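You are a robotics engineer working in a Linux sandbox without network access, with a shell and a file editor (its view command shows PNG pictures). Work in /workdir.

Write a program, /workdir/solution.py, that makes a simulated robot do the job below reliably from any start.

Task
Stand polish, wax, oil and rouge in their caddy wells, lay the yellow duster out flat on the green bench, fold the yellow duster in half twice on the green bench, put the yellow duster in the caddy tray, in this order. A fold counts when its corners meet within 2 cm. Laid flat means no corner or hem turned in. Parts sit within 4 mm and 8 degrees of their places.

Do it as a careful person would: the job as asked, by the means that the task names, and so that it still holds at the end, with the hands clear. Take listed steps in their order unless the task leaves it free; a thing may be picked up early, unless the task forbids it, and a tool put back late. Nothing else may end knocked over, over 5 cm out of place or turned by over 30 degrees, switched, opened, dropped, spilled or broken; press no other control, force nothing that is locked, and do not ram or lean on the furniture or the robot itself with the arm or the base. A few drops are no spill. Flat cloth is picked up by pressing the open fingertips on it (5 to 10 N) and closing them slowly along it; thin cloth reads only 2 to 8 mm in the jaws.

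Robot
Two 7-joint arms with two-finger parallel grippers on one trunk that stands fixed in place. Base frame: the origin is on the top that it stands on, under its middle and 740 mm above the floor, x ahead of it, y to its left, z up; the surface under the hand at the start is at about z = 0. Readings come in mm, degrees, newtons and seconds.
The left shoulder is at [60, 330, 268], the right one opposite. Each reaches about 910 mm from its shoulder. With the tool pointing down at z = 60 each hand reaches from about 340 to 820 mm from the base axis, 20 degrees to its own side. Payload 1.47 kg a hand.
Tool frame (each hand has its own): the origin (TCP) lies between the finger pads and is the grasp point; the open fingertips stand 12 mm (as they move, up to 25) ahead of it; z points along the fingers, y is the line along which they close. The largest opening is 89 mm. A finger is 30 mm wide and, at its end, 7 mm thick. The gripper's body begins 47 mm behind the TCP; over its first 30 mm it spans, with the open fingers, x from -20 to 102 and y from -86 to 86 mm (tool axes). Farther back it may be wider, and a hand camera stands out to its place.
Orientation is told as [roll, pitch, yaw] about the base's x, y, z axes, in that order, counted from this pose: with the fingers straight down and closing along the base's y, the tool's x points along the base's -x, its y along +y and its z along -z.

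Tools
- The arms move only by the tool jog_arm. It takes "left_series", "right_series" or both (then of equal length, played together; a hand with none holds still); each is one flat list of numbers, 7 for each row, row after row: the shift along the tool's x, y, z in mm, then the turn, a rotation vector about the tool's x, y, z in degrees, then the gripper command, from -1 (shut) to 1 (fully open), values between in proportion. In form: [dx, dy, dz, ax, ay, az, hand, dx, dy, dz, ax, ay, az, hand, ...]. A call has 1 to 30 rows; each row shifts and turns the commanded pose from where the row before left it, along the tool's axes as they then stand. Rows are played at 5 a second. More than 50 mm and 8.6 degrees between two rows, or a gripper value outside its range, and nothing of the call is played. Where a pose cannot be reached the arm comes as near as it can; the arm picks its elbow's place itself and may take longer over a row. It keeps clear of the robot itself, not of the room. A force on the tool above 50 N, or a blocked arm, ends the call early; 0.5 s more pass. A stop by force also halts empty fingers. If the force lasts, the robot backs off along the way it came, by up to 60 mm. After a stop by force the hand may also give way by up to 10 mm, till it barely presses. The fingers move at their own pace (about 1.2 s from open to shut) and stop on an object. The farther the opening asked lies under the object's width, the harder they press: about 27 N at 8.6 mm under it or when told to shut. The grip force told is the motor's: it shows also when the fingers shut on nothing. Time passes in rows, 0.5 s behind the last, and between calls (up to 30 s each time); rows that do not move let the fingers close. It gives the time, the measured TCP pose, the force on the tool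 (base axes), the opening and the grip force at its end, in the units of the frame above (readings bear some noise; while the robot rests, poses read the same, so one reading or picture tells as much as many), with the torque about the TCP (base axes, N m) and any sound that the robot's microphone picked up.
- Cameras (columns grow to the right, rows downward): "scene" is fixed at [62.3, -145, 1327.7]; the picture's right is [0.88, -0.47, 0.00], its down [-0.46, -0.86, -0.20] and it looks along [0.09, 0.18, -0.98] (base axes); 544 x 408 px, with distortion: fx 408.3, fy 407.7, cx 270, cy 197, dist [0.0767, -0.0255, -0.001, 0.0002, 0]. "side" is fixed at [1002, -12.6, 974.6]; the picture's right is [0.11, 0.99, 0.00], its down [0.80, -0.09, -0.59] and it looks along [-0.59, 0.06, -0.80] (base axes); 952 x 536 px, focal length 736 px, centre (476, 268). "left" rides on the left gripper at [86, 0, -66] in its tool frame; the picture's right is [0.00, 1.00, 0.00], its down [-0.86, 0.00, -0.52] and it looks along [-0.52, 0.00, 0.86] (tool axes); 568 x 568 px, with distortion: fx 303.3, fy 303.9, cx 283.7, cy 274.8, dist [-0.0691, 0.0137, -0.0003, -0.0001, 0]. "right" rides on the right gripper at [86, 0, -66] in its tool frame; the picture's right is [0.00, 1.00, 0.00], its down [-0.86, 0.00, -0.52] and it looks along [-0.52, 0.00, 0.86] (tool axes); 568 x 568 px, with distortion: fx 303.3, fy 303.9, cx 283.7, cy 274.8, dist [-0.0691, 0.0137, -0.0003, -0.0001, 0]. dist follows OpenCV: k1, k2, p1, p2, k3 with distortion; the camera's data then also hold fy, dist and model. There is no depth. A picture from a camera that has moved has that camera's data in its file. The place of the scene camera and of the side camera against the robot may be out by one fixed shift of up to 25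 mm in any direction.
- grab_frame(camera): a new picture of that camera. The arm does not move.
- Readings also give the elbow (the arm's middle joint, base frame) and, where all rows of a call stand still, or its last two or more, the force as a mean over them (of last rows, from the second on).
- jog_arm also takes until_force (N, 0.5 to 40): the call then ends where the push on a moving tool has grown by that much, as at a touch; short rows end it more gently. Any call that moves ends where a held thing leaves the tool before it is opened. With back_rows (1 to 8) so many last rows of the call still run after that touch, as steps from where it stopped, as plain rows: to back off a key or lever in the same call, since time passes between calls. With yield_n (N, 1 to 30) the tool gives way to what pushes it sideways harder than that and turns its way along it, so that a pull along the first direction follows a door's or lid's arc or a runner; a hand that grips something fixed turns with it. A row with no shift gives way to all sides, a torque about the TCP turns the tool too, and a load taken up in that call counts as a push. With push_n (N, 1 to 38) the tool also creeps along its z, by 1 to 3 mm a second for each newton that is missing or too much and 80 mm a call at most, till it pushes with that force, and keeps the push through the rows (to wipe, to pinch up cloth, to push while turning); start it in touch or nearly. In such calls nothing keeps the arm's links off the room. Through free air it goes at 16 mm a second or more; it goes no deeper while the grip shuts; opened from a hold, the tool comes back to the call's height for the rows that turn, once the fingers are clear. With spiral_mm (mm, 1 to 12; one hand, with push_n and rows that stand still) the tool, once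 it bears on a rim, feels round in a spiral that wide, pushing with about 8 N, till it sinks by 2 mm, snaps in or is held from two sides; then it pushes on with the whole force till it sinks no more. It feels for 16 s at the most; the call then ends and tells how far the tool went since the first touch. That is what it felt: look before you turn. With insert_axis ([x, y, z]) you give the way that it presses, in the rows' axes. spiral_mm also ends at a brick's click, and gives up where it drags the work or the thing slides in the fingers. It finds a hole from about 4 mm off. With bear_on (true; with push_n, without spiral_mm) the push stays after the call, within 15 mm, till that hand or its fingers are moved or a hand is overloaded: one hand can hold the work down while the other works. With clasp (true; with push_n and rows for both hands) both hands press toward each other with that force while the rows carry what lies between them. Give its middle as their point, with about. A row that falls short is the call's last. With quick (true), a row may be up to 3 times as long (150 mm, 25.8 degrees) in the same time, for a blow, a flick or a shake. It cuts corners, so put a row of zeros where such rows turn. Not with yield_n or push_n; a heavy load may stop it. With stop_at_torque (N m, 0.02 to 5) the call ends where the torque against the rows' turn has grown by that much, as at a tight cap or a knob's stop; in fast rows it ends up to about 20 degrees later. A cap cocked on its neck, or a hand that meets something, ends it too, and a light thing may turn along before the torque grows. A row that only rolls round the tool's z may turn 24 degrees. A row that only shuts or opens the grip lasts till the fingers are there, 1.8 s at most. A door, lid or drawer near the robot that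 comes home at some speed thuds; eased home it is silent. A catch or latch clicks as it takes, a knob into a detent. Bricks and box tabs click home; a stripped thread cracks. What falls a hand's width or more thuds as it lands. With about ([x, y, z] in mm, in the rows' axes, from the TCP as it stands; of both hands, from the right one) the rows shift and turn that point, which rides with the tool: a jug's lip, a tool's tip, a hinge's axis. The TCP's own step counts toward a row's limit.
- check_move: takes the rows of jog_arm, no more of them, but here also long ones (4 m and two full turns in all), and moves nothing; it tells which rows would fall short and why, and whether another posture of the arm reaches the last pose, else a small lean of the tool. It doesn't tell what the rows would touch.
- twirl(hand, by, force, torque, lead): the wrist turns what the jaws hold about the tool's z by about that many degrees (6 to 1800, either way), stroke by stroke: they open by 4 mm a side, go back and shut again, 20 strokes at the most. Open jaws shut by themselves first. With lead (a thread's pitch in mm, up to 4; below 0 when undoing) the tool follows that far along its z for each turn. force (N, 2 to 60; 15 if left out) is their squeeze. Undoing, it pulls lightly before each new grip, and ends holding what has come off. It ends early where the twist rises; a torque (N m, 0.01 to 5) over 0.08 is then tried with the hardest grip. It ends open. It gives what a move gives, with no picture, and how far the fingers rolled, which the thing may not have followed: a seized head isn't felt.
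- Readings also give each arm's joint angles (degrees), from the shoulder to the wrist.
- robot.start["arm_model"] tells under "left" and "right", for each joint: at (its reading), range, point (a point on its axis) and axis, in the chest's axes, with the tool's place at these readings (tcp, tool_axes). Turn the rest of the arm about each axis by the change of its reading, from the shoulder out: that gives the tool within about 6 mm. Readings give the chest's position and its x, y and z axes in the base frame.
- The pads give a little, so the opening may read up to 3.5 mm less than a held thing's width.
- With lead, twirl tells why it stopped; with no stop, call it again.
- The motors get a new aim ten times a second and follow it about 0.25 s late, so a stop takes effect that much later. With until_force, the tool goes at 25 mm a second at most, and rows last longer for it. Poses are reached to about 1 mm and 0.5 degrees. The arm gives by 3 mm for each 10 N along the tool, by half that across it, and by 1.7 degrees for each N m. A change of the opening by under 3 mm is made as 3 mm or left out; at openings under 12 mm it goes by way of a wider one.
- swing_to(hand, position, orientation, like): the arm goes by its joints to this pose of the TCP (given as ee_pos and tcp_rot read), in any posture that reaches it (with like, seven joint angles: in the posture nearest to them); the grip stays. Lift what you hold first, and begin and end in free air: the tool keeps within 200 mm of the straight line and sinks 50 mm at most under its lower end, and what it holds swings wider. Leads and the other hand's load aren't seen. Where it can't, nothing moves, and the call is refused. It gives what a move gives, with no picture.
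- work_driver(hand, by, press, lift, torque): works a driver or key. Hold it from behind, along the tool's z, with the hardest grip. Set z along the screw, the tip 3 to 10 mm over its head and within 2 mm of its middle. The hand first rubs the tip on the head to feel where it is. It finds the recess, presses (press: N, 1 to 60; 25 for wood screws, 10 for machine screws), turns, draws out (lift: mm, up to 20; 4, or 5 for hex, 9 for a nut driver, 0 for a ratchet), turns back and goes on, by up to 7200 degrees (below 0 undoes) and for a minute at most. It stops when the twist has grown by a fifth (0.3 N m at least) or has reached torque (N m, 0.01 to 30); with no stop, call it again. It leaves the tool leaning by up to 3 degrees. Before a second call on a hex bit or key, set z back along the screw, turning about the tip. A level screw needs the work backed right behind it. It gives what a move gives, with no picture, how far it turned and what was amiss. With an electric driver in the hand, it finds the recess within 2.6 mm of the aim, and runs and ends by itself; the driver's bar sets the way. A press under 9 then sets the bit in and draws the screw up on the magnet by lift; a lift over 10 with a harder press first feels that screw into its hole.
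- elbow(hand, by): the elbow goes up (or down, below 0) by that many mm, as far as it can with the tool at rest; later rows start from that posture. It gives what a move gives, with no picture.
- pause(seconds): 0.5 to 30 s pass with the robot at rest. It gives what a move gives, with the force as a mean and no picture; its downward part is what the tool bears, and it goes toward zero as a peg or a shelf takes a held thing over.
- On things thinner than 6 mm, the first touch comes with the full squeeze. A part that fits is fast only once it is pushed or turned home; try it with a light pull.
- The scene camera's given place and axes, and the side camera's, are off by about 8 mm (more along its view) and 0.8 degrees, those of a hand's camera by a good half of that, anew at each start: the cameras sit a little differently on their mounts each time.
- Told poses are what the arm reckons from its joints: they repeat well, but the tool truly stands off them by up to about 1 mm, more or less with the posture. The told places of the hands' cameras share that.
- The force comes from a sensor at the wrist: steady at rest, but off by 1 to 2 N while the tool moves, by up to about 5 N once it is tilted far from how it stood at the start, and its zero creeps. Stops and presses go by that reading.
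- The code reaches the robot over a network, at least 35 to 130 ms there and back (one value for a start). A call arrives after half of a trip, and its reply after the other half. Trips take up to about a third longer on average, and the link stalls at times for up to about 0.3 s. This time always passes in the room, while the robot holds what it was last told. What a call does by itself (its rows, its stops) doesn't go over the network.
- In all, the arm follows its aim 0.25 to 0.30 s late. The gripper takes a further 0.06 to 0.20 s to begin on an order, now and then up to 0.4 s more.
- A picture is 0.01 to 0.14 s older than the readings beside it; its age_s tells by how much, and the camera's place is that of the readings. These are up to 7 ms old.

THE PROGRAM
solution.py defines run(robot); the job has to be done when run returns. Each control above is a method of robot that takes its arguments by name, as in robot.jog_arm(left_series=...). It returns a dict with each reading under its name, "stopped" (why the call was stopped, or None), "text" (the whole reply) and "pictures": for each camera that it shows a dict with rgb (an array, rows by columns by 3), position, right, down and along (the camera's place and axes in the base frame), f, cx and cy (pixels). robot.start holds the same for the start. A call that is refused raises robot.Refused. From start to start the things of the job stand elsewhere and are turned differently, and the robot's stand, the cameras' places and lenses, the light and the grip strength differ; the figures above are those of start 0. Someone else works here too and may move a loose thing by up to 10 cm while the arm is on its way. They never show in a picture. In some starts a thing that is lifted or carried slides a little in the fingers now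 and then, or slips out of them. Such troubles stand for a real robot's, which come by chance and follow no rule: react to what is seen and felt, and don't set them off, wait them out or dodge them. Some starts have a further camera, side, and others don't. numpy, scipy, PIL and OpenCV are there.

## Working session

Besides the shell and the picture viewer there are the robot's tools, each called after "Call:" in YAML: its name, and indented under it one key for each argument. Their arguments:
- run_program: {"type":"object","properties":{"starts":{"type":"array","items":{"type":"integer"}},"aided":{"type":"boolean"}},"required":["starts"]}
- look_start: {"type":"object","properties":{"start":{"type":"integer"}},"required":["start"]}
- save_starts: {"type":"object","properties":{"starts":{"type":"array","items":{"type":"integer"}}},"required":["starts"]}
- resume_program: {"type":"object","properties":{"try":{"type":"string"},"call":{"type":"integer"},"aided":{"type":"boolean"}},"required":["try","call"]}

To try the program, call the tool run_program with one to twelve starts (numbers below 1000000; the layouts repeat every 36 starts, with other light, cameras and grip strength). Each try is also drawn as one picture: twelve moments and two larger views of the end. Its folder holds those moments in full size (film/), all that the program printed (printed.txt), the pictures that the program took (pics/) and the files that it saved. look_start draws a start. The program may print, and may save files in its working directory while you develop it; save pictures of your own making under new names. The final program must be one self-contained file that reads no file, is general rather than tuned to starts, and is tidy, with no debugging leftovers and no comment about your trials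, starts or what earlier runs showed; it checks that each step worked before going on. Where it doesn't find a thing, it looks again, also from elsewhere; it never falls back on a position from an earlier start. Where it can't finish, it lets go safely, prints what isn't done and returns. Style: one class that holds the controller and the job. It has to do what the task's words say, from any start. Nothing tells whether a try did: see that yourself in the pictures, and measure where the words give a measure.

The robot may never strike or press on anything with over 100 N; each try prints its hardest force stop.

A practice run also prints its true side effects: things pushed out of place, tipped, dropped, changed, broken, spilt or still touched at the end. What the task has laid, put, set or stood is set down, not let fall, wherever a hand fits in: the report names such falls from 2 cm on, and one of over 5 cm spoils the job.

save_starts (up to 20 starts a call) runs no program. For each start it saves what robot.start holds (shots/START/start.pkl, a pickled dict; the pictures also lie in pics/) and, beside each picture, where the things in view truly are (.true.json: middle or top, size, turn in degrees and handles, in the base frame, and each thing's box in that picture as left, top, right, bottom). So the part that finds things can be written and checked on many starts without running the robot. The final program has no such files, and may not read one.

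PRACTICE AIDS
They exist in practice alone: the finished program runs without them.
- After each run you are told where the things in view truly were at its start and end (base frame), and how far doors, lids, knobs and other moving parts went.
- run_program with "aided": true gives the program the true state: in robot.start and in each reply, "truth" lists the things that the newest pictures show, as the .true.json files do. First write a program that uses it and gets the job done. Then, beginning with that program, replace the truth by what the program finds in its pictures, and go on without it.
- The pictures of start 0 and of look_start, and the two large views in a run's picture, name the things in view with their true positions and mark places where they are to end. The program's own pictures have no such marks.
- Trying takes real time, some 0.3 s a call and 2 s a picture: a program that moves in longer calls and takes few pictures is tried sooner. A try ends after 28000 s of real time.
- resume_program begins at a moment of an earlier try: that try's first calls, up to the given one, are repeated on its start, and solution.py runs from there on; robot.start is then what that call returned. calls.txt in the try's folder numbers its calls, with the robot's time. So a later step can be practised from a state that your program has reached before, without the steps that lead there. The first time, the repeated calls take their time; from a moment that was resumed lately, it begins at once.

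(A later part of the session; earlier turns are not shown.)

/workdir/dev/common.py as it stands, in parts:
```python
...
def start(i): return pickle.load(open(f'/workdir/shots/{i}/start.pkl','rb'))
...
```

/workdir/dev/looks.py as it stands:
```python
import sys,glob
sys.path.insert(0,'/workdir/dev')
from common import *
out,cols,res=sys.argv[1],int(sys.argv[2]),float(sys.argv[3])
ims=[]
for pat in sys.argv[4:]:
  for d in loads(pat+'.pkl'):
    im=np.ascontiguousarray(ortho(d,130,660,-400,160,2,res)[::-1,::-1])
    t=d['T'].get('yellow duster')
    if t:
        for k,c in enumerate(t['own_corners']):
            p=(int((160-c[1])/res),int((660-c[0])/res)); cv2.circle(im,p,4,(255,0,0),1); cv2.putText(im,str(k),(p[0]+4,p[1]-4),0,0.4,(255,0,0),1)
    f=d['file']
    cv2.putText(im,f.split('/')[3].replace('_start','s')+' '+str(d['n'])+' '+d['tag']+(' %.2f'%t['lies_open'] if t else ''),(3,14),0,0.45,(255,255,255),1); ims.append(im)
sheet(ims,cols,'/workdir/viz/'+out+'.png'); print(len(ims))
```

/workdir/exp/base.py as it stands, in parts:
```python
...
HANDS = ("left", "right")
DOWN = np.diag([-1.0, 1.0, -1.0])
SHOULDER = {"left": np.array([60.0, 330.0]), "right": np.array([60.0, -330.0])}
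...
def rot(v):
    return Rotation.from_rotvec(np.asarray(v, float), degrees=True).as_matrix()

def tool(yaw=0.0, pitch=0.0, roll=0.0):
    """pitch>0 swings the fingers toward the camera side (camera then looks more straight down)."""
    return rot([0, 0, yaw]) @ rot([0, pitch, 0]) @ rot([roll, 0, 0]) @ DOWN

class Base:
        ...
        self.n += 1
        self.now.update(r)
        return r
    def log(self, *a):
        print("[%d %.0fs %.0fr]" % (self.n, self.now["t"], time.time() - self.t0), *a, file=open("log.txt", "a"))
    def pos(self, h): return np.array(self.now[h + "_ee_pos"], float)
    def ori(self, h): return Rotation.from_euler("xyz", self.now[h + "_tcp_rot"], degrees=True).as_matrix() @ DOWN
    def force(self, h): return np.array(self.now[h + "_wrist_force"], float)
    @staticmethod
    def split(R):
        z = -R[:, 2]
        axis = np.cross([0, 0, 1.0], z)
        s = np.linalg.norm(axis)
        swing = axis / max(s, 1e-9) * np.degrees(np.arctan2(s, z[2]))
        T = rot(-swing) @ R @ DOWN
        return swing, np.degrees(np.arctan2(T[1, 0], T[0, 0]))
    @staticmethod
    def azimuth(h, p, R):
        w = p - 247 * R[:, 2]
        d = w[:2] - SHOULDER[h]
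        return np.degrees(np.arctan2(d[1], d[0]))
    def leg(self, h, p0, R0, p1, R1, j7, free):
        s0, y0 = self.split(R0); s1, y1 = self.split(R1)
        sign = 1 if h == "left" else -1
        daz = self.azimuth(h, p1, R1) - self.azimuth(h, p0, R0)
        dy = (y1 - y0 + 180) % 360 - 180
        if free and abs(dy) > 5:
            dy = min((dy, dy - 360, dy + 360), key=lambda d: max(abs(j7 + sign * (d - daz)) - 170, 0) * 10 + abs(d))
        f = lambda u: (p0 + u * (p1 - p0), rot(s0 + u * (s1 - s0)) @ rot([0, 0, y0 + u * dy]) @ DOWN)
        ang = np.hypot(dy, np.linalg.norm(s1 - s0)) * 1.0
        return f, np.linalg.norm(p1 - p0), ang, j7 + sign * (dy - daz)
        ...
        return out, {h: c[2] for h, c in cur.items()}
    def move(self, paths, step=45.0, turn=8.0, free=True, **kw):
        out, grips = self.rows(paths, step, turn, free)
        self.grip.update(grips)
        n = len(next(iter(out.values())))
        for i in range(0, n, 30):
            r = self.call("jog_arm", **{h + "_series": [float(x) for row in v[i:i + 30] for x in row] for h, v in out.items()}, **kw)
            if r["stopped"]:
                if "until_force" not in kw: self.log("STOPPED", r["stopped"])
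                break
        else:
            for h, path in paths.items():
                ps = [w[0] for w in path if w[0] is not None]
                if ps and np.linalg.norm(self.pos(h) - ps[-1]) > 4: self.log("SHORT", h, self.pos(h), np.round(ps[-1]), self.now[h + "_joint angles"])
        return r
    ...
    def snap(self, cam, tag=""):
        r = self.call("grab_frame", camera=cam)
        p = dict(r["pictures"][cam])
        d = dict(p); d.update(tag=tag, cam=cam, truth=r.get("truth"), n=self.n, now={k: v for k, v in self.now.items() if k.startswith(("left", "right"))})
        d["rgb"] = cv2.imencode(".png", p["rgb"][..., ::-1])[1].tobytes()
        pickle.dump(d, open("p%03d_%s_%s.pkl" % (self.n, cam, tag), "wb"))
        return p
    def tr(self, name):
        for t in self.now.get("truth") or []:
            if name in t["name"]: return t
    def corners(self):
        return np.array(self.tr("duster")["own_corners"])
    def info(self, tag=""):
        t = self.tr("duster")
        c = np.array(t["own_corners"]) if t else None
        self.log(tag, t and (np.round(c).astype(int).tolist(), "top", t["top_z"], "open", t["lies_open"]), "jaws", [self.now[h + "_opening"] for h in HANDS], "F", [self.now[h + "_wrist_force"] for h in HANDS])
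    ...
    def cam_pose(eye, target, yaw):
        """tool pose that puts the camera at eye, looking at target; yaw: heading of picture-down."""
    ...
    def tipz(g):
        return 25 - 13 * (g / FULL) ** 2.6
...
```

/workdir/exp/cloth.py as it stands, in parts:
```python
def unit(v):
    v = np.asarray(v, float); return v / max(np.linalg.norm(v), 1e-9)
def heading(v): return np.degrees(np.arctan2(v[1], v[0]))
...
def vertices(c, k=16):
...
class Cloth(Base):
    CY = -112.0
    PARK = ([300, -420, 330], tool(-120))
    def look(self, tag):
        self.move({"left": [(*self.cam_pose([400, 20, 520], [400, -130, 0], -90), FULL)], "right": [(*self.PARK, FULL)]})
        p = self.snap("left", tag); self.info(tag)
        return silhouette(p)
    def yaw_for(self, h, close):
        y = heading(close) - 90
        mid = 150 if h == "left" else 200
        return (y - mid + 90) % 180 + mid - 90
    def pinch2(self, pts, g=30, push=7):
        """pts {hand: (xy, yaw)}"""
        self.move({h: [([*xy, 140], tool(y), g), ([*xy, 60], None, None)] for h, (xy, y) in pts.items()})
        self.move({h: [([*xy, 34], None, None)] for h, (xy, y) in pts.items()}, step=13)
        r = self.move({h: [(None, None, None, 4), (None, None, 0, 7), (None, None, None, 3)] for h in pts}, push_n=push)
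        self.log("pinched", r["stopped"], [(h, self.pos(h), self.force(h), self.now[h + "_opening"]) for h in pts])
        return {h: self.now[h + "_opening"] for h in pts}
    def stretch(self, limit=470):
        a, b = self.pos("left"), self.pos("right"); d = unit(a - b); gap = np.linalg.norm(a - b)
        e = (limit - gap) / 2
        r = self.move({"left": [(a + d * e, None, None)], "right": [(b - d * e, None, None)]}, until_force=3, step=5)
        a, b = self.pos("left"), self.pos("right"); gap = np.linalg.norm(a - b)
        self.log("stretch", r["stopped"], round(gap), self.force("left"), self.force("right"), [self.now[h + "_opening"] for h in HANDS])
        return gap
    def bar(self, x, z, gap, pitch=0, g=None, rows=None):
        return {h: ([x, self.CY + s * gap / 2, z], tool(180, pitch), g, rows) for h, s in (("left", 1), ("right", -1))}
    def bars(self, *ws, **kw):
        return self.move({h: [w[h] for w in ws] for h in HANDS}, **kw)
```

```bash
cd /workdir; python3 - <<'E'
s=open('exp/base.py').read()
s=s.replace('''        f = lambda u: (p0 + u * (p1 - p0), rot(s0 + u * (s1 - s0)) @ rot([0, 0, y0 + u * dy]) @ DOWN)
''','''        def f(u):
            R = rot(s0 + u * (s1 - s0)) @ rot([0, 0, y0 + u * dy]) @ DOWN
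            p = p0 + u * (p1 - p0)
            return (self.off_wall(h, p, R) if 0 < u < 1 else p), R
''')
s=s.replace('''    def leg(self''','''    @staticmethod
    def elbow_back(h, p, R):
        w = p - 247 * R[:, 2] - np.r_[SHOULDER[h], 268]
        out = np.r_[w[:2], 0] / np.linalg.norm(w[:2])
        side = out - R[:, 2] * (out @ R[:, 2])
        w = w - 76 * side / max(np.linalg.norm(side), 1e-6)
        d = np.linalg.norm(w)
        a = np.arccos(np.clip((297.7 ** 2 + d * d - 351.2 ** 2) / (2 * 297.7 * d), -1, 1)) + np.arctan2(w[2], w @ out)
        return np.degrees(a)
    def off_wall(self, h, p, R):
        p = np.array(p, float)
        out = np.r_[p[:2] - SHOULDER[h], 0]; out /= np.linalg.norm(out)
        while self.elbow_back(h, p, R) > 118: p = p + 2 * out
        return p
    def leg(self''')
s=s.replace('''            if r["stopped"]:
''','''            for h in paths:
                if r[h + "_elbow"][0] < -85: self.log("ELBOW", h, r[h + "_elbow"], self.pos(h), round(self.elbow_back(h, self.pos(h), self.ori(h))))
            if r["stopped"]:
''')
s=s.replace("def move(self, paths, step=45.0","def move(self, paths, step=40.0").replace("np.linalg.norm(self.pos(h) - ps[-1]) > 4:","np.linalg.norm(self.pos(h) - ps[-1]) > 9:")
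open('exp/base.py','w').write(s)
s=open('exp/cloth.py').read()
s=s.replace("PARK = ([300, -420, 330], tool(-120))","PARK = ([330, -470, 260], tool(-150))")
s=s.replace("self.cam_pose([400, 20, 520], [400, -130, 0], -90)","self.cam_pose([410, 20, 540], [410, -70, 0], -90)")
open('exp/cloth.py','w').write(s)
E
cat > exp/e4.py <<'E'
def run(robot):
    import json
    b = Cloth(robot)
    rng = np.random.default_rng(int(robot.start["pictures"]["left"]["rgb"].sum()))
    last = None
    for it in range(8):
        c = b.look("look%d" % it)
        T = b.corners(); opened = b.tr("duster")["lies_open"]
        V = vertices(c)
        for v in V:
            d = np.linalg.norm(T[:, :2] - v["tip"], axis=1); v["true"] = int(np.argmin(d)); v["d"] = d.min()
            if v["d"] < 12 and T[v["true"], 2] < 6 and opened > 0.6: v["tip"] = T[v["true"], :2]
        best = None
        for l in V:
            for r in V:
                s = l["tip"] - r["tip"]
                if np.linalg.norm(s) < 185 or not -5 < heading(s) < 140: continue
                if np.linalg.norm(l["tip"] - SHOULDER["left"]) > 700 or np.linalg.norm(r["tip"] - SHOULDER["right"]) < 180: continue
                cost = min(l["d"], 80) + min(r["d"], 80) + 100 * ((l["true"] - r["true"]) % 2 == 0) + 40 * len({l["true"], r["true"]} & (last or set())) + 0.2 * abs(heading(s) - 90)
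                if best is None or cost < best[0]: best = (cost, l, r)
        if best is None:
            b.log("no pair"); break
        _, l, r = best
        g = float(rng.choice([36, 50, 64])); push = float(rng.choice([6, 10])); n = int(rng.choice([2, 5]))
        pts, rec = {}, {}
        for h, v, o in (("left", l, r), ("right", r, l)):
            s = unit(o["tip"] - v["tip"])
            e1 = max((v["fwd"], v["back"]), key=lambda e: e @ s)
            e2 = np.array([-e1[1], e1[0]]); e2 *= np.sign(e2 @ (v["fwd"] + v["back"]))
            margin = float(rng.choice([0, 10, 20])); inset = float(rng.choice([10, 18]))
            pts[h] = (v["tip"] + (margin + g / 2) * e1 + inset * e2, b.yaw_for(h, e1), e1)
            rec[h] = dict(g=g, push=push, n=n, margin=margin, inset=inset, d=round(v["d"]), angle=round(v["angle"]), opened=opened, it=it)
        body = np.sign(np.cross(np.r_[l["tip"] - r["tip"], 0], np.r_[r["tip"] - c.mean(0), 0])[2])
        b.move({h: [(b.off_wall(h, [*xy, 120], tool(y)), tool(y), g), ([*xy, 60], None, None), ([*xy, 46], None, None)] for h, (xy, y, e) in pts.items()})
        zero = {h: (b.force(h), np.array(b.now[h + "_wrist_torque"])) for h in HANDS}
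        b.move({h: [([*xy, b.tipz(g) + 6], None, None)] for h, (xy, y, e) in pts.items()}, step=10)
        b.move({h: [(None, None, None, 3)] for h in HANDS}, push_n=push)
        for h in HANDS:
            rec[h].update(z=b.pos(h)[2], F=round((b.force(h) - zero[h][0])[2], 1), M=round(float((b.now[h + "_wrist_torque"] - zero[h][1]) @ np.cross(np.r_[pts[h][2], 0], [0, 0, 1])), 3))
        t0 = b.now["t"]
        rr = b.move({h: [(b.pos(h) + np.r_[pts[h][2], 0] * g * 0.25, None, 0, n), (None, None, None, 3)] for h in HANDS}, push_n=push)
        if rr["stopped"]: rr = b.move({h: [(None, None, 0, 2), (None, None, None, 3)] for h in HANDS}, push_n=push)
        for h in HANDS: rec[h].update(o1=b.now[h + "_opening"], z1=b.pos(h)[2], F1=np.round(b.force(h) - zero[h][0], 1).tolist(), dt=round(b.now["t"] - t0, 1))
        gap = np.linalg.norm(b.pos("left") - b.pos("right")); mid = (b.pos("left") + b.pos("right")) / 2
        b.move({h: [([*(b.pos(h) + 5 * unit(mid - b.pos(h)))[:2], 70], None, None)] for h in HANDS})
        for h in HANDS: rec[h]["o2"] = b.now[h + "_opening"]
        b.snap("left", "held"); b.snap("right", "held")
        held = all(rec[h]["o2"] > 0.4 for h in HANDS)
        if held:
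            b.bars(b.bar(420, 370, gap - 15), step=35)
            gap = b.stretch(400) - 8
            for h in HANDS: rec[h]["o3"] = b.now[h + "_opening"]; rec[h]["gap"] = round(gap)
            b.bars(b.bar(420, 370, gap))
            b.snap("side", "hung"); b.info("hung")
            if body > 0:
                b.bars(b.bar(570, 360, gap, 15), b.bar(555, 300, gap, 15), b.bar(390, 130, gap, 0), b.bar(290, 45, gap, -10), b.bar(255, 38, gap, -10), step=25)
            else:
                b.bars(b.bar(250, 360, gap, -25), b.bar(265, 300, gap, -25), b.bar(430, 130, gap, 0), b.bar(530, 45, gap, 0), b.bar(567, 38, gap, 0), step=25)
            x = b.pos("left")[0]; pit = -10 if body > 0 else 0
            z = float(rng.choice([28, 36]))
            b.bars(b.bar(x, z, gap, pit), b.bar(x, z, gap + g, pit, g, 4), b.bar(x, z, gap + g, pit, g, 2), b.bar(x + 20 * (body > 0), 100, gap + g, pit))
            for h in HANDS: rec[h]["zrel"] = z
            last = {l["true"], r["true"]}
        else:
            b.move({h: [([*b.pos(h)[:2], 34], None, None), (None, None, g, 3), (b.off_wall(h, [*b.pos(h)[:2], 110], b.ori(h)), None, None)] for h in HANDS})
        for h in HANDS: b.log("REC", h, json.dumps(rec[h]))
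    b.look("end")
E
cat exp/base.py exp/cloth.py exp/e4.py > solution.py; python3 -c "import solution"
```

```text
(no output)
```

Call:
run_program:
  starts: [0,2,10,15,17,18,21,23,25,27,31,32]
  aided: true

```text
start 0: the program ran to its end; ended at 136 s after 96 calls; force stops 1, the hardest at 50 N; side effects: none; picture: runs/007_start0/film.png
truly, at the start (base frame, mm): small oil bottle middle [512.0, 170.0, 53.0], turned 90.0 degrees; brass polish bottle middle [258.0, 191.0, 57.0], turned 72.0 degrees; wax tin middle [365.0, 142.0, 34.0], turned -80.0 degrees; red rouge bar middle [310.0, 186.0, 44.0], turned 95.0 degrees; yellow duster middle [315.0, -111.0, 21.0], its own corners [[371.0, -63.0, 1.0], [417.0, -174.0, 5.0], [308.0, -81.0, 41.0], [298.0, -28.0, 12.0]], 22% lying open; green bench top [200.0, 195.0, 0.0], turned -90.0 degrees; caddy tray top [429.0, 351.0, 14.0], turned 90.0 degrees; oak polishing caddy middle [400.0, 351.0, 25.0], turned 90.0 degrees; polishing board middle [400.0, 295.0, 5.0], turned 90.0 degrees
truly, at the end (base frame, mm): small oil bottle middle [512.0, 170.0, 53.0], turned 90.0 degrees; brass polish bottle middle [258.0, 191.0, 57.0], turned 72.0 degrees; wax tin middle [365.0, 142.0, 34.0], turned -80.0 degrees; red rouge bar middle [310.0, 186.0, 44.0], turned 95.0 degrees; yellow duster middle [336.0, -149.0, 7.0], its own corners [[539.0, -72.0, 3.0], [424.0, -276.0, 1.0], [322.0, -176.0, 1.0], [236.0, -10.0, 6.0]], 68% lying open; green bench top [200.0, 195.0, 0.0], turned -90.0 degrees; caddy tray top [429.0, 351.0, 14.0], turned 90.0 degrees

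start 2: the program crashed; ended at 93 s after 56 calls; force stops 3, the hardest at 72 N; side effects: duster is still touched; picture: runs/007_start2/film.png
truly, at the start (base frame, mm): small oil bottle middle [512.0, 170.0, 53.0], turned 90.0 degrees; brass polish bottle middle [265.0, 141.0, 57.0], turned -102.0 degrees; wax tin middle [391.0, 175.0, 34.0], turned 163.0 degrees; red rouge bar middle [255.0, 199.0, 44.0], turned -48.0 degrees; yellow duster middle [359.0, -45.0, 24.0], its own corners [[392.0, 4.0, 1.0], [470.0, -76.0, 1.0], [328.0, -20.0, 64.0], [330.0, 35.0, 1.0]], 21% lying open; green bench top [200.0, 195.0, 0.0], turned -90.0 degrees; caddy tray top [429.0, 351.0, 14.0], turned 90.0 degrees; oak polishing caddy middle [400.0, 351.0, 25.0], turned 90.0 degrees; polishing board middle [400.0, 295.0, 5.0], turned 90.0 degrees
truly, at the end (base frame, mm): small oil bottle middle [512.0, 170.0, 53.0], turned 90.0 degrees; brass polish bottle middle [265.0, 141.0, 57.0], turned -102.0 degrees; wax tin middle [391.0, 175.0, 34.0], turned 163.0 degrees; red rouge bar middle [255.0, 199.0, 44.0], turned -48.0 degrees; yellow duster middle [392.0, -99.0, 97.0], its own corners [[359.0, -86.0, 198.0], [262.0, -149.0, 1.0], [525.0, -86.0, 8.0], [418.0, -56.0, 145.0]], 25% lying open; green bench top [200.0, 195.0, 0.0], turned -90.0 degrees; caddy tray top [429.0, 351.0, 14.0], turned 90.0 degrees; polishing board middle [400.0, 295.0, 5.0], turned 90.0 degrees; oak polishing caddy middle [400.0, 351.0, 25.0], turned 90.0 degrees
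Traceback (most recent call last):
  File "solution.py", line 271, in run
    gap = b.stretch(400) - 8
          ~~~~~~~~~^^^^^
  File "solution.py", line 213, in stretch
    r = self.move({"left": [(a + d * e, None, None)], "right": [(b - d * e, None, None)]}, until_force=3, step=5)
  File "solution.py", line 100, in move
    r = self.call("jog_arm", **{h + "_series": [float(x) for row in v[i:i + 30] for x in row] for h, v in out.items()}, **kw)
  File "solution.py", line 24, in call
    r = getattr(self.robot, name)(**kw)
Refused: row 28 steps farther than a row can; nothing moved

start 10: the program ran to its end; ended at 220 s after 124 calls; force stops 2, the hardest at 57 N; side effects: none; picture: runs/007_start10/film.png
truly, at the start (base frame, mm): small oil bottle middle [512.0, 170.0, 53.0], turned 90.0 degrees; brass polish bottle middle [333.0, 182.0, 57.0], turned -152.0 degrees; wax tin middle [446.0, 186.0, 34.0], turned 157.0 degrees; red rouge bar middle [549.0, 156.0, 44.0], turned 97.0 degrees; yellow duster middle [425.0, -92.0, 20.0], its own corners [[469.0, -33.0, 1.0], [538.0, -111.0, 1.0], [407.0, -52.0, 45.0], [355.0, -10.0, 1.0]], 21% lying open; green bench top [200.0, 195.0, 0.0], turned -90.0 degrees; caddy tray top [429.0, 351.0, 14.0], turned 90.0 degrees; oak polishing caddy middle [400.0, 351.0, 25.0], turned 90.0 degrees; polishing board middle [400.0, 295.0, 5.0], turned 90.0 degrees
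truly, at the end (base frame, mm): small oil bottle middle [512.0, 170.0, 53.0], turned 90.0 degrees; brass polish bottle middle [333.0, 182.0, 57.0], turned -152.0 degrees; wax tin middle [446.0, 186.0, 34.0], turned 157.0 degrees; red rouge bar middle [549.0, 156.0, 44.0], turned 97.0 degrees; yellow duster middle [395.0, -93.0, 4.0], its own corners [[243.0, 13.0, 1.0], [232.0, -248.0, 1.0], [562.0, -248.0, 8.0], [507.0, 21.0, 1.0]], 83% lying open; green bench top [200.0, 195.0, 0.0], turned -90.0 degrees; caddy tray top [429.0, 351.0, 14.0], turned 90.0 degrees

start 15: the program ran to its end; ended at 202 s after 113 calls; force stops 4, the hardest at 61 N; side effects: none; picture: runs/007_start15/film.png
truly, at the start (base frame, mm): small oil bottle middle [512.0, 170.0, 53.0], turned 90.0 degrees; brass polish bottle middle [285.0, 143.0, 57.0], turned 84.0 degrees; wax tin middle [384.0, 145.0, 34.0], turned 14.0 degrees; red rouge bar middle [447.0, 135.0, 44.0], turned 71.0 degrees; yellow duster middle [334.0, -107.0, 22.0], its own corners [[373.0, -59.0, 1.0], [444.0, -151.0, 4.0], [326.0, -74.0, 48.0], [310.0, -32.0, 1.0]], 21% lying open; green bench top [200.0, 195.0, 0.0], turned -90.0 degrees; caddy tray top [429.0, 351.0, 14.0], turned 90.0 degrees; polishing board middle [400.0, 295.0, 5.0], turned 90.0 degrees; oak polishing caddy middle [400.0, 351.0, 25.0], turned 90.0 degrees
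truly, at the end (base frame, mm): small oil bottle middle [512.0, 170.0, 53.0], turned 90.0 degrees; brass polish bottle middle [285.0, 143.0, 57.0], turned 84.0 degrees; wax tin middle [384.0, 145.0, 34.0], turned 14.0 degrees; red rouge bar middle [447.0, 135.0, 44.0], turned 71.0 degrees; yellow duster middle [414.0, -114.0, 3.0], its own corners [[251.0, 50.0, 1.0], [256.0, -274.0, 1.0], [577.0, -265.0, 1.0], [570.0, 39.0, 10.0]], 93% lying open; green bench top [200.0, 195.0, 0.0], turned -90.0 degrees; caddy tray top [429.0, 351.0, 14.0], turned 90.0 degrees

start 17: the program ran to its end; ended at 217 s after 119 calls; force stops 0; side effects: none; picture: runs/007_start17/film.png
truly, at the start (base frame, mm): small oil bottle middle [512.0, 170.0, 53.0], turned 90.0 degrees; brass polish bottle middle [288.0, 170.0, 57.0], turned 90.0 degrees; wax tin middle [373.0, 146.0, 34.0], turned 99.0 degrees; red rouge bar middle [466.0, 167.0, 44.0], turned -31.0 degrees; yellow duster middle [314.0, -42.0, 24.0], its own corners [[358.0, 11.0, 1.0], [430.0, -70.0, 1.0], [290.0, -11.0, 53.0], [244.0, 32.0, 7.0]], 21% lying open; green bench top [200.0, 195.0, 0.0], turned -90.0 degrees; caddy tray top [429.0, 351.0, 14.0], turned 90.0 degrees; polishing board middle [400.0, 295.0, 5.0], turned 90.0 degrees; oak polishing caddy middle [400.0, 351.0, 25.0], turned 90.0 degrees
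truly, at the end (base frame, mm): small oil bottle middle [511.0, 169.0, 53.0], turned 90.0 degrees; brass polish bottle middle [288.0, 170.0, 57.0], turned 90.0 degrees; wax tin middle [373.0, 146.0, 34.0], turned 99.0 degrees; red rouge bar middle [465.0, 167.0, 44.0], turned -31.0 degrees; yellow duster middle [379.0, -297.0, 14.0], its own corners [[363.0, -263.0, 1.0], [332.0, -290.0, 3.0], [581.0, -364.0, 1.0], [294.0, -369.0, 1.0]], 34% lying open; green bench top [200.0, 195.0, 0.0], turned -90.0 degrees; caddy tray top [429.0, 351.0, 14.0], turned 90.0 degrees

start 18: the program crashed; ended at 52 s after 27 calls; force stops 2, the hardest at 73 N; side effects: duster is still touched; picture: runs/007_start18/film.png
truly, at the start (base frame, mm): small oil bottle middle [512.0, 170.0, 53.0], turned 90.0 degrees; brass polish bottle middle [271.0, 161.0, 57.0], turned 117.0 degrees; wax tin middle [370.0, 170.0, 34.0], turned 90.0 degrees; red rouge bar middle [469.0, 142.0, 44.0], turned 96.0 degrees; yellow duster middle [319.0, -44.0, 22.0], its own corners [[350.0, 6.0, 1.0], [432.0, -67.0, 6.0], [307.0, -22.0, 59.0], [234.0, 52.0, 6.0]], 22% lying open; green bench top [200.0, 195.0, 0.0], turned -90.0 degrees; caddy tray top [429.0, 351.0, 14.0], turned 90.0 degrees; oak polishing caddy middle [400.0, 351.0, 25.0], turned 90.0 degrees; polishing board middle [400.0, 295.0, 5.0], turned 90.0 degrees
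truly, at the end (base frame, mm): small oil bottle middle [512.0, 170.0, 53.0], turned 90.0 degrees; brass polish bottle middle [271.0, 161.0, 57.0], turned 117.0 degrees; wax tin middle [370.0, 170.0, 34.0], turned 90.0 degrees; red rouge bar middle [469.0, 142.0, 44.0], turned 96.0 degrees; yellow duster middle [378.0, -143.0, 125.0], its own corners [[472.0, -157.0, 48.0], [430.0, -148.0, 65.0], [382.0, -154.0, 144.0], [349.0, -65.0, 1.0]], 14% lying open; green bench top [200.0, 195.0, 0.0], turned -90.0 degrees; caddy tray top [429.0, 351.0, 14.0], turned 90.0 degrees
Traceback (most recent call last):
  File "solution.py", line 271, in run
    gap = b.stretch(400) - 8
          ~~~~~~~~~^^^^^
  File "solution.py", line 213, in stretch
    r = self.move({"left": [(a + d * e, None, None)], "right": [(b - d * e, None, None)]}, until_force=3, step=5)
  File "solution.py", line 100, in move
    r = self.call("jog_arm", **{h + "_series": [float(x) for row in v[i:i + 30] for x in row] for h, v in out.items()}, **kw)
  File "solution.py", line 24, in call
    r = getattr(self.robot, name)(**kw)
Refused: row 28 steps farther than a row can; nothing moved

start 21: the program ran to its end; ended at 237 s after 124 calls; force stops 2, the hardest at 60 N; side effects: none; picture: runs/007_start21/film.png
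truly, at the start (base frame, mm): small oil bottle middle [512.0, 170.0, 53.0], turned 90.0 degrees; brass polish bottle middle [258.0, 174.0, 57.0], turned -136.0 degrees; wax tin middle [354.0, 173.0, 34.0], turned 117.0 degrees; red rouge bar middle [500.0, 122.0, 44.0], turned 157.0 degrees; yellow duster middle [329.0, -67.0, 19.0], its own corners [[367.0, 0.0, 1.0], [452.0, -85.0, 3.0], [303.0, -29.0, 43.0], [262.0, 15.0, 1.0]], 22% lying open; green bench top [200.0, 195.0, 0.0], turned -90.0 degrees; caddy tray top [429.0, 351.0, 14.0], turned 90.0 degrees; polishing board middle [400.0, 295.0, 5.0], turned 90.0 degrees; oak polishing caddy middle [400.0, 351.0, 25.0], turned 90.0 degrees
truly, at the end (base frame, mm): small oil bottle middle [512.0, 170.0, 53.0], turned 90.0 degrees; brass polish bottle middle [258.0, 174.0, 57.0], turned -136.0 degrees; wax tin middle [354.0, 173.0, 34.0], turned 117.0 degrees; red rouge bar middle [500.0, 122.0, 44.0], turned 157.0 degrees; yellow duster middle [431.0, -111.0, 9.0], its own corners [[355.0, 25.0, 8.0], [579.0, 22.0, 7.0], [585.0, -240.0, 1.0], [307.0, -176.0, 1.0]], 63% lying open; green bench top [200.0, 195.0, 0.0], turned -90.0 degrees; caddy tray top [429.0, 351.0, 14.0], turned 90.0 degrees

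start 23: the program crashed; ended at 100 s after 53 calls; force stops 3, the hardest at 62 N; side effects: duster is still touched; picture: runs/007_start23/film.png
truly, at the start (base frame, mm): small oil bottle middle [512.0, 170.0, 53.0], turned 90.0 degrees; brass polish bottle middle [256.0, 150.0, 57.0], turned 175.0 degrees; wax tin middle [368.0, 127.0, 34.0], turned -49.0 degrees; red rouge bar middle [448.0, 170.0, 44.0], turned 90.0 degrees; yellow duster middle [350.0, -22.0, 22.0], its own corners [[379.0, 21.0, 1.0], [464.0, -22.0, 1.0], [318.0, 8.0, 50.0], [271.0, 59.0, 1.0]], 21% lying open; green bench top [200.0, 195.0, 0.0], turned -90.0 degrees; caddy tray top [429.0, 351.0, 14.0], turned 90.0 degrees; oak polishing caddy middle [400.0, 351.0, 25.0], turned 90.0 degrees; polishing board middle [400.0, 295.0, 5.0], turned 90.0 degrees
truly, at the end (base frame, mm): small oil bottle middle [512.0, 170.0, 53.0], turned 90.0 degrees; brass polish bottle middle [256.0, 150.0, 57.0], turned 175.0 degrees; wax tin middle [368.0, 127.0, 34.0], turned -49.0 degrees; red rouge bar middle [448.0, 170.0, 44.0], turned 90.0 degrees; yellow duster middle [358.0, -152.0, 72.0], its own corners [[307.0, 23.0, 1.0], [460.0, -115.0, 124.0], [361.0, -242.0, 128.0], [245.0, -237.0, 1.0]], 32% lying open; green bench top [200.0, 195.0, 0.0], turned -90.0 degrees; caddy tray top [429.0, 351.0, 14.0], turned 90.0 degrees
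Traceback (most recent call last):
  File "solution.py", line 271, in run
    gap = b.stretch(400) - 8
          ~~~~~~~~~^^^^^
  File "solution.py", line 213, in stretch
    r = self.move({"left": [(a + d * e, None, None)], "right": [(b - d * e, None, None)]}, until_force=3, step=5)
  File "solution.py", line 100, in move
    r = self.call("jog_arm", **{h + "_series": [float(x) for row in v[i:i + 30] for x in row] for h, v in out.items()}, **kw)
  File "solution.py", line 24, in call
    r = getattr(self.robot, name)(**kw)
Refused: row 26 steps farther than a row can; nothing moved

start 25: the program crashed; ended at 163 s after 87 calls; force stops 2, the hardest at 69 N; side effects: duster is still touched; picture: runs/007_start25/film.png
truly, at the start (base frame, mm): small oil bottle middle [512.0, 170.0, 53.0], turned 90.0 degrees; brass polish bottle middle [373.0, 194.0, 57.0], turned -50.0 degrees; wax tin middle [358.0, 124.0, 34.0], turned -169.0 degrees; red rouge bar middle [434.0, 185.0, 44.0], turned -103.0 degrees; yellow duster middle [422.0, -89.0, 22.0], its own corners [[460.0, -41.0, 1.0], [535.0, -127.0, 1.0], [406.0, -59.0, 54.0], [392.0, -16.0, 1.0]], 21% lying open; green bench top [200.0, 195.0, 0.0], turned -90.0 degrees; caddy tray top [429.0, 351.0, 14.0], turned 90.0 degrees; oak polishing caddy middle [400.0, 351.0, 25.0], turned 90.0 degrees; polishing board middle [400.0, 295.0, 5.0], turned 90.0 degrees
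truly, at the end (base frame, mm): small oil bottle middle [512.0, 170.0, 53.0], turned 90.0 degrees; brass polish bottle middle [373.0, 194.0, 57.0], turned -50.0 degrees; wax tin middle [358.0, 124.0, 34.0], turned -169.0 degrees; red rouge bar middle [434.0, 185.0, 44.0], turned -103.0 degrees; yellow duster middle [380.0, -109.0, 115.0], its own corners [[421.0, -71.0, 1.0], [343.0, -36.0, 13.0], [455.0, -117.0, 179.0], [357.0, -168.0, 190.0]], 14% lying open; green bench top [200.0, 195.0, 0.0], turned -90.0 degrees; caddy tray top [429.0, 351.0, 14.0], turned 90.0 degrees
Traceback (most recent call last):
  File "solution.py", line 271, in run
    gap = b.stretch(400) - 8
          ~~~~~~~~~^^^^^
  File "solution.py", line 213, in stretch
    r = self.move({"left": [(a + d * e, None, None)], "right": [(b - d * e, None, None)]}, until_force=3, step=5)
  File "solution.py", line 100, in move
    r = self.call("jog_arm", **{h + "_series": [float(x) for row in v[i:i + 30] for x in row] for h, v in out.items()}, **kw)
  File "solution.py", line 24, in call
    r = getattr(self.robot, name)(**kw)
Refused: row 30 steps farther than a row can; nothing moved

start 27: the program ran to its end; ended at 237 s after 123 calls; force stops 3, the hardest at 52 N; side effects: none; picture: runs/007_start27/film.png
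truly, at the start (base frame, mm): small oil bottle middle [512.0, 170.0, 53.0], turned 90.0 degrees; brass polish bottle middle [300.0, 132.0, 57.0], turned -97.0 degrees; wax tin middle [360.0, 143.0, 34.0], turned 88.0 degrees; red rouge bar middle [471.0, 202.0, 44.0], turned -93.0 degrees; yellow duster middle [421.0, -42.0, 24.0], its own corners [[452.0, 0.0, 1.0], [524.0, -78.0, 1.0], [423.0, -6.0, 61.0], [382.0, 42.0, 1.0]], 20% lying open; green bench top [200.0, 195.0, 0.0], turned -90.0 degrees; caddy tray top [429.0, 351.0, 14.0], turned 90.0 degrees; oak polishing caddy middle [400.0, 351.0, 25.0], turned 90.0 degrees; polishing board middle [400.0, 295.0, 5.0], turned 90.0 degrees
truly, at the end (base frame, mm): small oil bottle middle [512.0, 170.0, 53.0], turned 90.0 degrees; brass polish bottle middle [300.0, 132.0, 57.0], turned -97.0 degrees; wax tin middle [360.0, 143.0, 34.0], turned 88.0 degrees; red rouge bar middle [471.0, 202.0, 44.0], turned -93.0 degrees; yellow duster middle [546.0, -149.0, 15.0], its own corners [[443.0, -94.0, 1.0], [531.0, -103.0, 9.0], [478.0, -158.0, 1.0], [582.0, -43.0, 1.0]], 23% lying open; green bench top [200.0, 195.0, 0.0], turned -90.0 degrees; caddy tray top [429.0, 351.0, 14.0], turned 90.0 degrees

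start 31: the program ran to its end; ended at 221 s after 123 calls; force stops 2, the hardest at 63 N; side effects: none; picture: runs/007_start31/film.png
truly, at the start (base frame, mm): small oil bottle middle [512.0, 170.0, 53.0], turned 90.0 degrees; brass polish bottle middle [275.0, 177.0, 57.0], turned 131.0 degrees; wax tin middle [365.0, 139.0, 34.0], turned -98.0 degrees; red rouge bar middle [434.0, 140.0, 44.0], turned -88.0 degrees; yellow duster middle [343.0, -26.0, 22.0], its own corners [[384.0, 29.0, 1.0], [458.0, -63.0, 1.0], [334.0, 9.0, 45.0], [291.0, 51.0, 1.0]], 22% lying open; green bench top [200.0, 195.0, 0.0], turned -90.0 degrees; caddy tray top [429.0, 351.0, 14.0], turned 90.0 degrees; oak polishing caddy middle [400.0, 351.0, 25.0], turned 90.0 degrees; polishing board middle [400.0, 295.0, 5.0], turned 90.0 degrees
truly, at the end (base frame, mm): small oil bottle middle [512.0, 170.0, 53.0], turned 90.0 degrees; brass polish bottle middle [275.0, 177.0, 57.0], turned 131.0 degrees; wax tin middle [365.0, 139.0, 34.0], turned -98.0 degrees; red rouge bar middle [434.0, 140.0, 44.0], turned -88.0 degrees; yellow duster middle [418.0, -102.0, 4.0], its own corners [[565.0, -61.0, 1.0], [560.0, -212.0, 1.0], [250.0, -208.0, 7.0], [313.0, -7.0, 1.0]], 76% lying open; green bench top [200.0, 195.0, 0.0], turned -90.0 degrees; caddy tray top [429.0, 351.0, 14.0], turned 90.0 degrees

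start 32: the program ran to its end; ended at 225 s after 123 calls; force stops 4, the hardest at 69 N; side effects: none; picture: runs/007_start32/film.png
truly, at the start (base frame, mm): small oil bottle middle [512.0, 170.0, 53.0], turned 90.0 degrees; brass polish bottle middle [295.0, 128.0, 57.0], turned -159.0 degrees; wax tin middle [375.0, 137.0, 34.0], turned -155.0 degrees; red rouge bar middle [298.0, 200.0, 44.0], turned -149.0 degrees; yellow duster middle [329.0, -66.0, 23.0], its own corners [[374.0, -4.0, 1.0], [447.0, -94.0, 10.0], [301.0, -37.0, 54.0], [301.0, -1.0, 1.0]], 21% lying open; green bench top [200.0, 195.0, 0.0], turned -90.0 degrees; caddy tray top [429.0, 351.0, 14.0], turned 90.0 degrees; oak polishing caddy middle [400.0, 351.0, 25.0], turned 90.0 degrees; polishing board middle [400.0, 295.0, 5.0], turned 90.0 degrees
truly, at the end (base frame, mm): small oil bottle middle [512.0, 170.0, 53.0], turned 90.0 degrees; brass polish bottle middle [295.0, 128.0, 57.0], turned -159.0 degrees; wax tin middle [375.0, 137.0, 34.0], turned -155.0 degrees; red rouge bar middle [298.0, 200.0, 44.0], turned -149.0 degrees; yellow duster middle [393.0, -106.0, 4.0], its own corners [[237.0, 42.0, 8.0], [566.0, 35.0, 1.0], [516.0, -117.0, 2.0], [226.0, -222.0, 12.0]], 74% lying open; green bench top [200.0, 195.0, 0.0], turned -90.0 degrees; caddy tray top [429.0, 351.0, 14.0], turned 90.0 degrees
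```

```bash
cd /workdir; grep -E "STOPPED|SHORT|ELBOW" runs/007_*/log.txt | sed -e 's/runs.007_start//; s/.log.txt//; s/; the commanded.*//' | cut -c1-200 | head -70; python3 dev/looks.py t1 9 2.5 '007_start[0-9]/p*left_[le]*' '007_start1*/p*left_[le]*'
```

```text
0:[1 4s 5r] ELBOW right [-86.0, -356.1, 526.1] [ 337.3 -410.5  270.4] 118
0:[1 4s 5r] SHORT left [405.6  -8.5 446.1] [410. -63. 470.] [175.4, -51.5, -64.5, 65.0, -59.4, 126.6, -175.3]
0:[1 4s 5r] SHORT right [ 337.3 -410.5  270.4] [ 330 -470  260] [4.5, -39.4, -16.2, 142.6, -10.3, 76.1, -59.2]
0:[6 15s 44r] SHORT left [234.5 -51.7  28.8] [228. -54.  21.] [173.2, -36.7, -110.7, 136.6, -55.1, 41.8, 56.8]
0:[10 19s 74r] SHORT left [281.4 -62.4 157. ] [420. -69. 370.] [156.0, -34.3, -87.8, 126.3, -40.2, 60.7, 54.9]
0:[10 19s 74r] SHORT right [ 309.4 -148.7  157. ] [ 420. -155.  370.] [14.3, -28.6, 20.8, 154.6, 13.9, 53.2, 16.2]
0:[12 21s 100r] SHORT left [352.3 -72.6 289.6] [420. -70. 370.] [156.9, -27.3, -87.2, 103.3, -30.0, 78.2, 59.5]
0:[12 21s 100r] SHORT right [ 385.5 -157.4  289.3] [ 420. -154.  370.] [7.4, -21.3, 16.6, 126.7, 7.8, 75.3, 19.7]
0:[15 23s 116r] SHORT left [345.4 -70.5 286. ] [255. -70.  38.] [155.1, -26.2, -85.3, 105.4, -30.0, 77.2, 60.3]
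0:[15 23s 116r] SHORT right [ 377.9 -156.5  286.3] [ 255. -154.   38.] [7.7, -23.0, 17.2, 128.6, 7.8, 74.6, 20.8]
0:[16 26s 133r] STOPPED stopped in row 10 (right hand): the force on the tool passed its limit at 50 N (the readings are from after the stop)
0:[17 28s 141r] SHORT left [399.3 -65.7 369.2] [410. -63. 470.] [174.8, -37.9, -93.1, 74.3, -36.3, 103.3, 143.4]
0:[17 28s 141r] SHORT right [ 335.  -418.2  221.5] [ 330 -470  260] [-7.5, -36.3, -8.5, 149.6, -6.2, 67.2, -37.2]
0:[19 30s 146r] SHORT left [424.8 -89.1 286.5] [ 471. -138.   46.] [175.5, -51.3, -89.6, 80.8, -50.1, 97.9, 113.6]
0:[19 30s 146r] SHORT right [ 344.6 -339.8  184.9] [ 362. -198.   46.] [4.4, -35.1, -5.8, 155.2, -4.2, 60.1, -51.5]
0:[20 32s 149r] SHORT left [433.9 -94.5 248.6] [ 471. -138.   30.] [175.4, -56.6, -89.4, 83.3, -54.9, 95.7, 115.2]
0:[20 32s 149r] SHORT right [ 347.8 -313.2  156.7] [ 362. -198.   30.] [6.7, -31.3, -3.1, 157.8, -2.5, 54.0, -47.8]
0:[27 40s 170r] SHORT left [418.2 -78.5 330.2] [410. -63. 470.] [175.1, -45.5, -89.6, 77.7, -46.0, 100.8, 145.6]
0:[27 40s 170r] SHORT right [ 337.3 -421.8  215.8] [ 330 -470  260] [-5.2, -36.3, -11.5, 150.4, -7.5, 65.4, -48.6]
0:[29 42s 174r] SHORT left [424.9 -83.5 312.7] [ 471. -150.   46.] [175.2, -47.8, -89.7, 79.0, -48.0, 99.1, 138.8]
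0:[29 42s 174r] SHORT right [ 342.  -386.7  199.4] [ 363. -218.   46.] [-0.8, -35.8, -9.4, 153.0, -6.6, 62.8, -51.6]
0:[30 43s 176r] SHORT left [432.1 -91.7 275.7] [ 471. -150.   28.] [175.6, -52.9, -89.4, 81.6, -52.8, 97.0, 140.8]
0:[30 43s 176r] SHORT right [ 345.6 -359.4  170.5] [ 363. -218.   28.] [1.4, -33.3, -6.8, 156.5, -4.9, 57.0, -47.9]
0:[32 46s 179r] SHORT left [431.6 -94.4 268. ] [ 427. -103.  268.] [175.8, -53.2, -90.1, 82.3, -53.0, 96.1, 141.6]
0:[37 52s 199r] SHORT left [418.4 -75.7 344. ] [410. -63. 470.] [175.3, -44.8, -88.8, 76.1, -46.1, 102.4, 156.1]
0:[37 52s 199r] SHORT right [ 337.2 -435.5  215.6] [ 330 -470  260] [-6.4, -35.3, -12.7, 149.8, -8.0, 65.1, -48.5]
0:[39 54s 202r] SHORT left [423.9 -81.7 323.6] [ 455. -162.   46.] [175.4, -42.5, -94.2, 78.4, -42.8, 97.2, 143.4]
0:[39 54s 202r] SHORT right [ 343.3 -407.9  203.2] [ 388. -216.   46.] [-3.0, -34.6, -11.1, 151.4, -7.2, 63.3, -51.1]
0:[41 56s 205r] SHORT left [432.8 -94.9 269.7] [ 455. -162.   25.] [175.2, -48.3, -94.5, 83.4, -48.2, 91.8, 146.8]
0:[41 56s 205r] SHORT right [ 353.2 -365.6  164.2] [ 388. -216.   25.] [0.4, -30.6, -7.2, 155.8, -4.5, 55.1, -45.3]
0:[43 59s 208r] SHORT left [430.5 -96.3 261.7] [ 421. -106.  262.] [175.4, -48.5, -95.0, 84.4, -48.7, 91.1, 147.0]
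0:[43 59s 208r] SHORT right [ 359.7 -365.3  156.7] [ 369. -365.  157.] [0.6, -28.3, -7.3, 155.5, -4.3, 53.0, -45.3]
0:[48 66s 229r] SHORT left [417.4 -75.4 347.1] [410. -63. 470.] [175.4, -40.2, -93.7, 76.4, -41.1, 99.8, 156.6]
0:[48 66s 229r] SHORT right [ 340.2 -437.1  214.4] [ 330 -470  260] [-6.5, -34.2, -12.8, 149.1, -7.9, 64.8, -47.6]
0:[50 67s 232r] SHORT left [420.2 -77.7 338.7] [ 481. -175.   46.] [175.5, -41.2, -93.6, 77.0, -42.1, 99.1, 153.2]
0:[50 67s 232r] SHORT right [ 341.9 -422.4  208.8] [ 367. -221.   46.] [-4.8, -34.3, -11.9, 150.2, -7.5, 64.1, -48.9]
0:[52 70s 235r] SHORT left [427.7 -86.1 310.3] [ 481. -175.   30.] [175.3, -48.2, -89.6, 79.3, -49.2, 98.5, 157.1]
0:[52 70s 235r] SHORT right [ 345.7 -391.9  181.3] [ 367. -221.   30.] [-2.7, -33.0, -9.0, 154.4, -5.8, 58.9, -44.7]
0:[59 79s 253r] SHORT left [413.3 -71.9 362.6] [410. -63. 470.] [175.4, -43.0, -88.3, 74.4, -44.8, 104.1, 162.7]
0:[59 79s 253r] SHORT right [ 334.9 -453.   230.1] [ 330 -470  260] [-8.0, -35.0, -13.9, 147.0, -8.6, 67.5, -47.8]
0:[61 80s 256r] SHORT left [420.1 -81.2 335.9] [ 457. -167.   46.] [175.6, -40.5, -94.8, 77.6, -41.2, 97.6, 145.7]
0:[61 80s 256r] SHORT right [ 344.6 -414.   211.3] [ 389. -220.   46.] [-3.4, -34.7, -11.5, 150.2, -7.5, 64.2, -50.6]
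0:[63 83s 262r] SHORT left [432.4 -96.7 272.4] [ 457. -167.   25.] [175.6, -47.9, -94.7, 83.1, -48.2, 91.8, 150.2]
0:[63 83s 262r] SHORT right [ 356.2 -360.7  160.9] [ 389. -220.   25.] [0.6, -30.0, -6.4, 156.1, -4.2, 53.8, -43.3]
0:[70 92s 286r] SHORT left [415.6 -79.4 339.4] [410. -63. 470.] [175.1, -40.9, -93.1, 77.8, -42.0, 98.7, 158.2]
0:[70 92s 286r] SHORT right [ 344.1 -437.   215.7] [ 330 -470  260] [-6.2, -33.4, -12.8, 148.4, -7.7, 64.7, -47.5]
0:[72 94s 290r] SHORT left [425.9 -87.6 306.6] [ 473. -140.   46.] [175.3, -44.5, -93.8, 80.3, -45.0, 95.4, 155.9]
0:[72 94s 290r] SHORT right [ 347.4 -370.3  194.1] [ 360. -142.   46.] [-5.2, -34.4, -2.4, 153.4, -1.9, 61.2, -24.5]
0:[73 96s 293r] SHORT left [437.2 -97.6 247.6] [ 473. -140.   25.] [175.5, -56.3, -89.5, 84.1, -56.8, 94.8, 161.4]
0:[73 96s 293r] SHORT right [ 350.9 -315.6  153.2] [ 360. -142.   25.] [-0.6, -30.5, 3.5, 158.0, 2.3, 52.6, -17.2]
0:[80 106s 318r] SHORT left [413.9 -71.5 359.4] [410. -63. 470.] [175.5, -41.4, -90.7, 74.6, -42.8, 102.9, 161.5]
0:[80 106s 318r] SHORT right [ 339.4 -418.6  215.9] [ 330 -470  260] [-7.3, -35.5, -9.0, 150.1, -5.8, 65.3, -38.6]
10:[1 5s 5r] SHORT left [402.9  -4.3 451. ] [410. -63. 470.] [175.4, -51.2, -63.7, 64.7, -59.6, 127.7, -175.4]
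10:[1 5s 5r] SHORT right [ 339.8 -404.2  261.2] [ 330 -470  260] [-5.7, -37.8, -7.3, 144.1, -4.7, 73.6, -63.8]
10:[11 23s 86r] SHORT left [441.7 -58.8 368.7] [420. -71. 370.] [175.7, -35.6, -101.8, 70.7, -32.4, 99.5, 70.7]
10:[11 23s 86r] SHORT right [ 407.4 -146.8  368.3] [ 420. -153.  370.] [-0.1, -20.3, 23.2, 113.1, 6.5, 82.9, 17.7]
10:[13 25s 103r] SHORT left [441.4 -59.6 367.4] [420. -69. 370.] [176.6, -36.0, -102.4, 70.0, -32.4, 100.1, 70.7]
10:[13 25s 103r] SHORT right [ 408.3 -148.3  366.8] [ 420. -155.  370.] [0.0, -20.2, 23.2, 113.2, 6.2, 82.8, 17.2]
10:[15 26s 116r] STOPPED stopped in row 2 (left hand): the force on the tool passed its limit at 57 N (the readings are from after the stop) (hand on the other arm)
10:[16 29s 137r] STOPPED stopped in row 12 (right hand): the force on the tool passed its limit at 50 N (the readings are from after the stop) (hand on the other arm)
10:[17 32s 148r] SHORT left [420.7 -65.4 352.4] [410. -63. 470.] [175.3, -41.6, -93.3, 73.5, -39.7, 102.8, 137.6]
10:[17 32s 148r] SHORT right [ 360.5 -389.3  205.9] [ 330 -470  260] [-14.4, -29.8, 3.0, 147.9, 1.5, 63.8, -35.8]
10:[26 42s 202r] SHORT left [450.5 -80.2 117.7] [420. -69. 370.] [167.9, -62.7, -97.8, 99.9, -64.5, 76.8, 86.1]
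10:[26 42s 202r] SHORT right [ 476.7 -175.8  120.5] [ 420. -155.  370.] [-5.6, 4.3, 25.1, 131.6, 0.7, 44.5, 26.7]
10:[30 48s 237r] SHORT left [343.9 -66.  370.1] [567. -64.  38.] [169.2, -47.6, -77.3, 81.5, -37.8, 105.4, 83.3]
10:[30 48s 237r] SHORT right [ 353.5 -164.3  365.9] [ 567. -160.   38.] [-60.9, -47.9, 52.2, 108.8, 35.7, 112.9, -9.7]
10:[32 56s 267r] SHORT left [399.5 -56.8 402.8] [410. -63. 470.] [175.7, -33.9, -94.5, 70.3, -35.3, 106.1, 144.6]
10:[32 56s 267r] SHORT right [ 333.3 -422.3  232.5] [ 330 -470  260] [-66.5, -48.8, 38.1, 147.1, 28.5, 76.5, -71.6]
10:[47 83s 406r] SHORT left [449.7 -45.8 381. ] [410. -63. 470.] [174.9, -40.0, -93.7, 68.6, -41.9, 105.3, 136.2]
10:[47 83s 406r] SHORT right [ 369.  -428.1  233.4] [ 330 -470  260] [-78.6, -47.8, 48.5, 141.0, 34.8, 77.5, -74.7]
42
```

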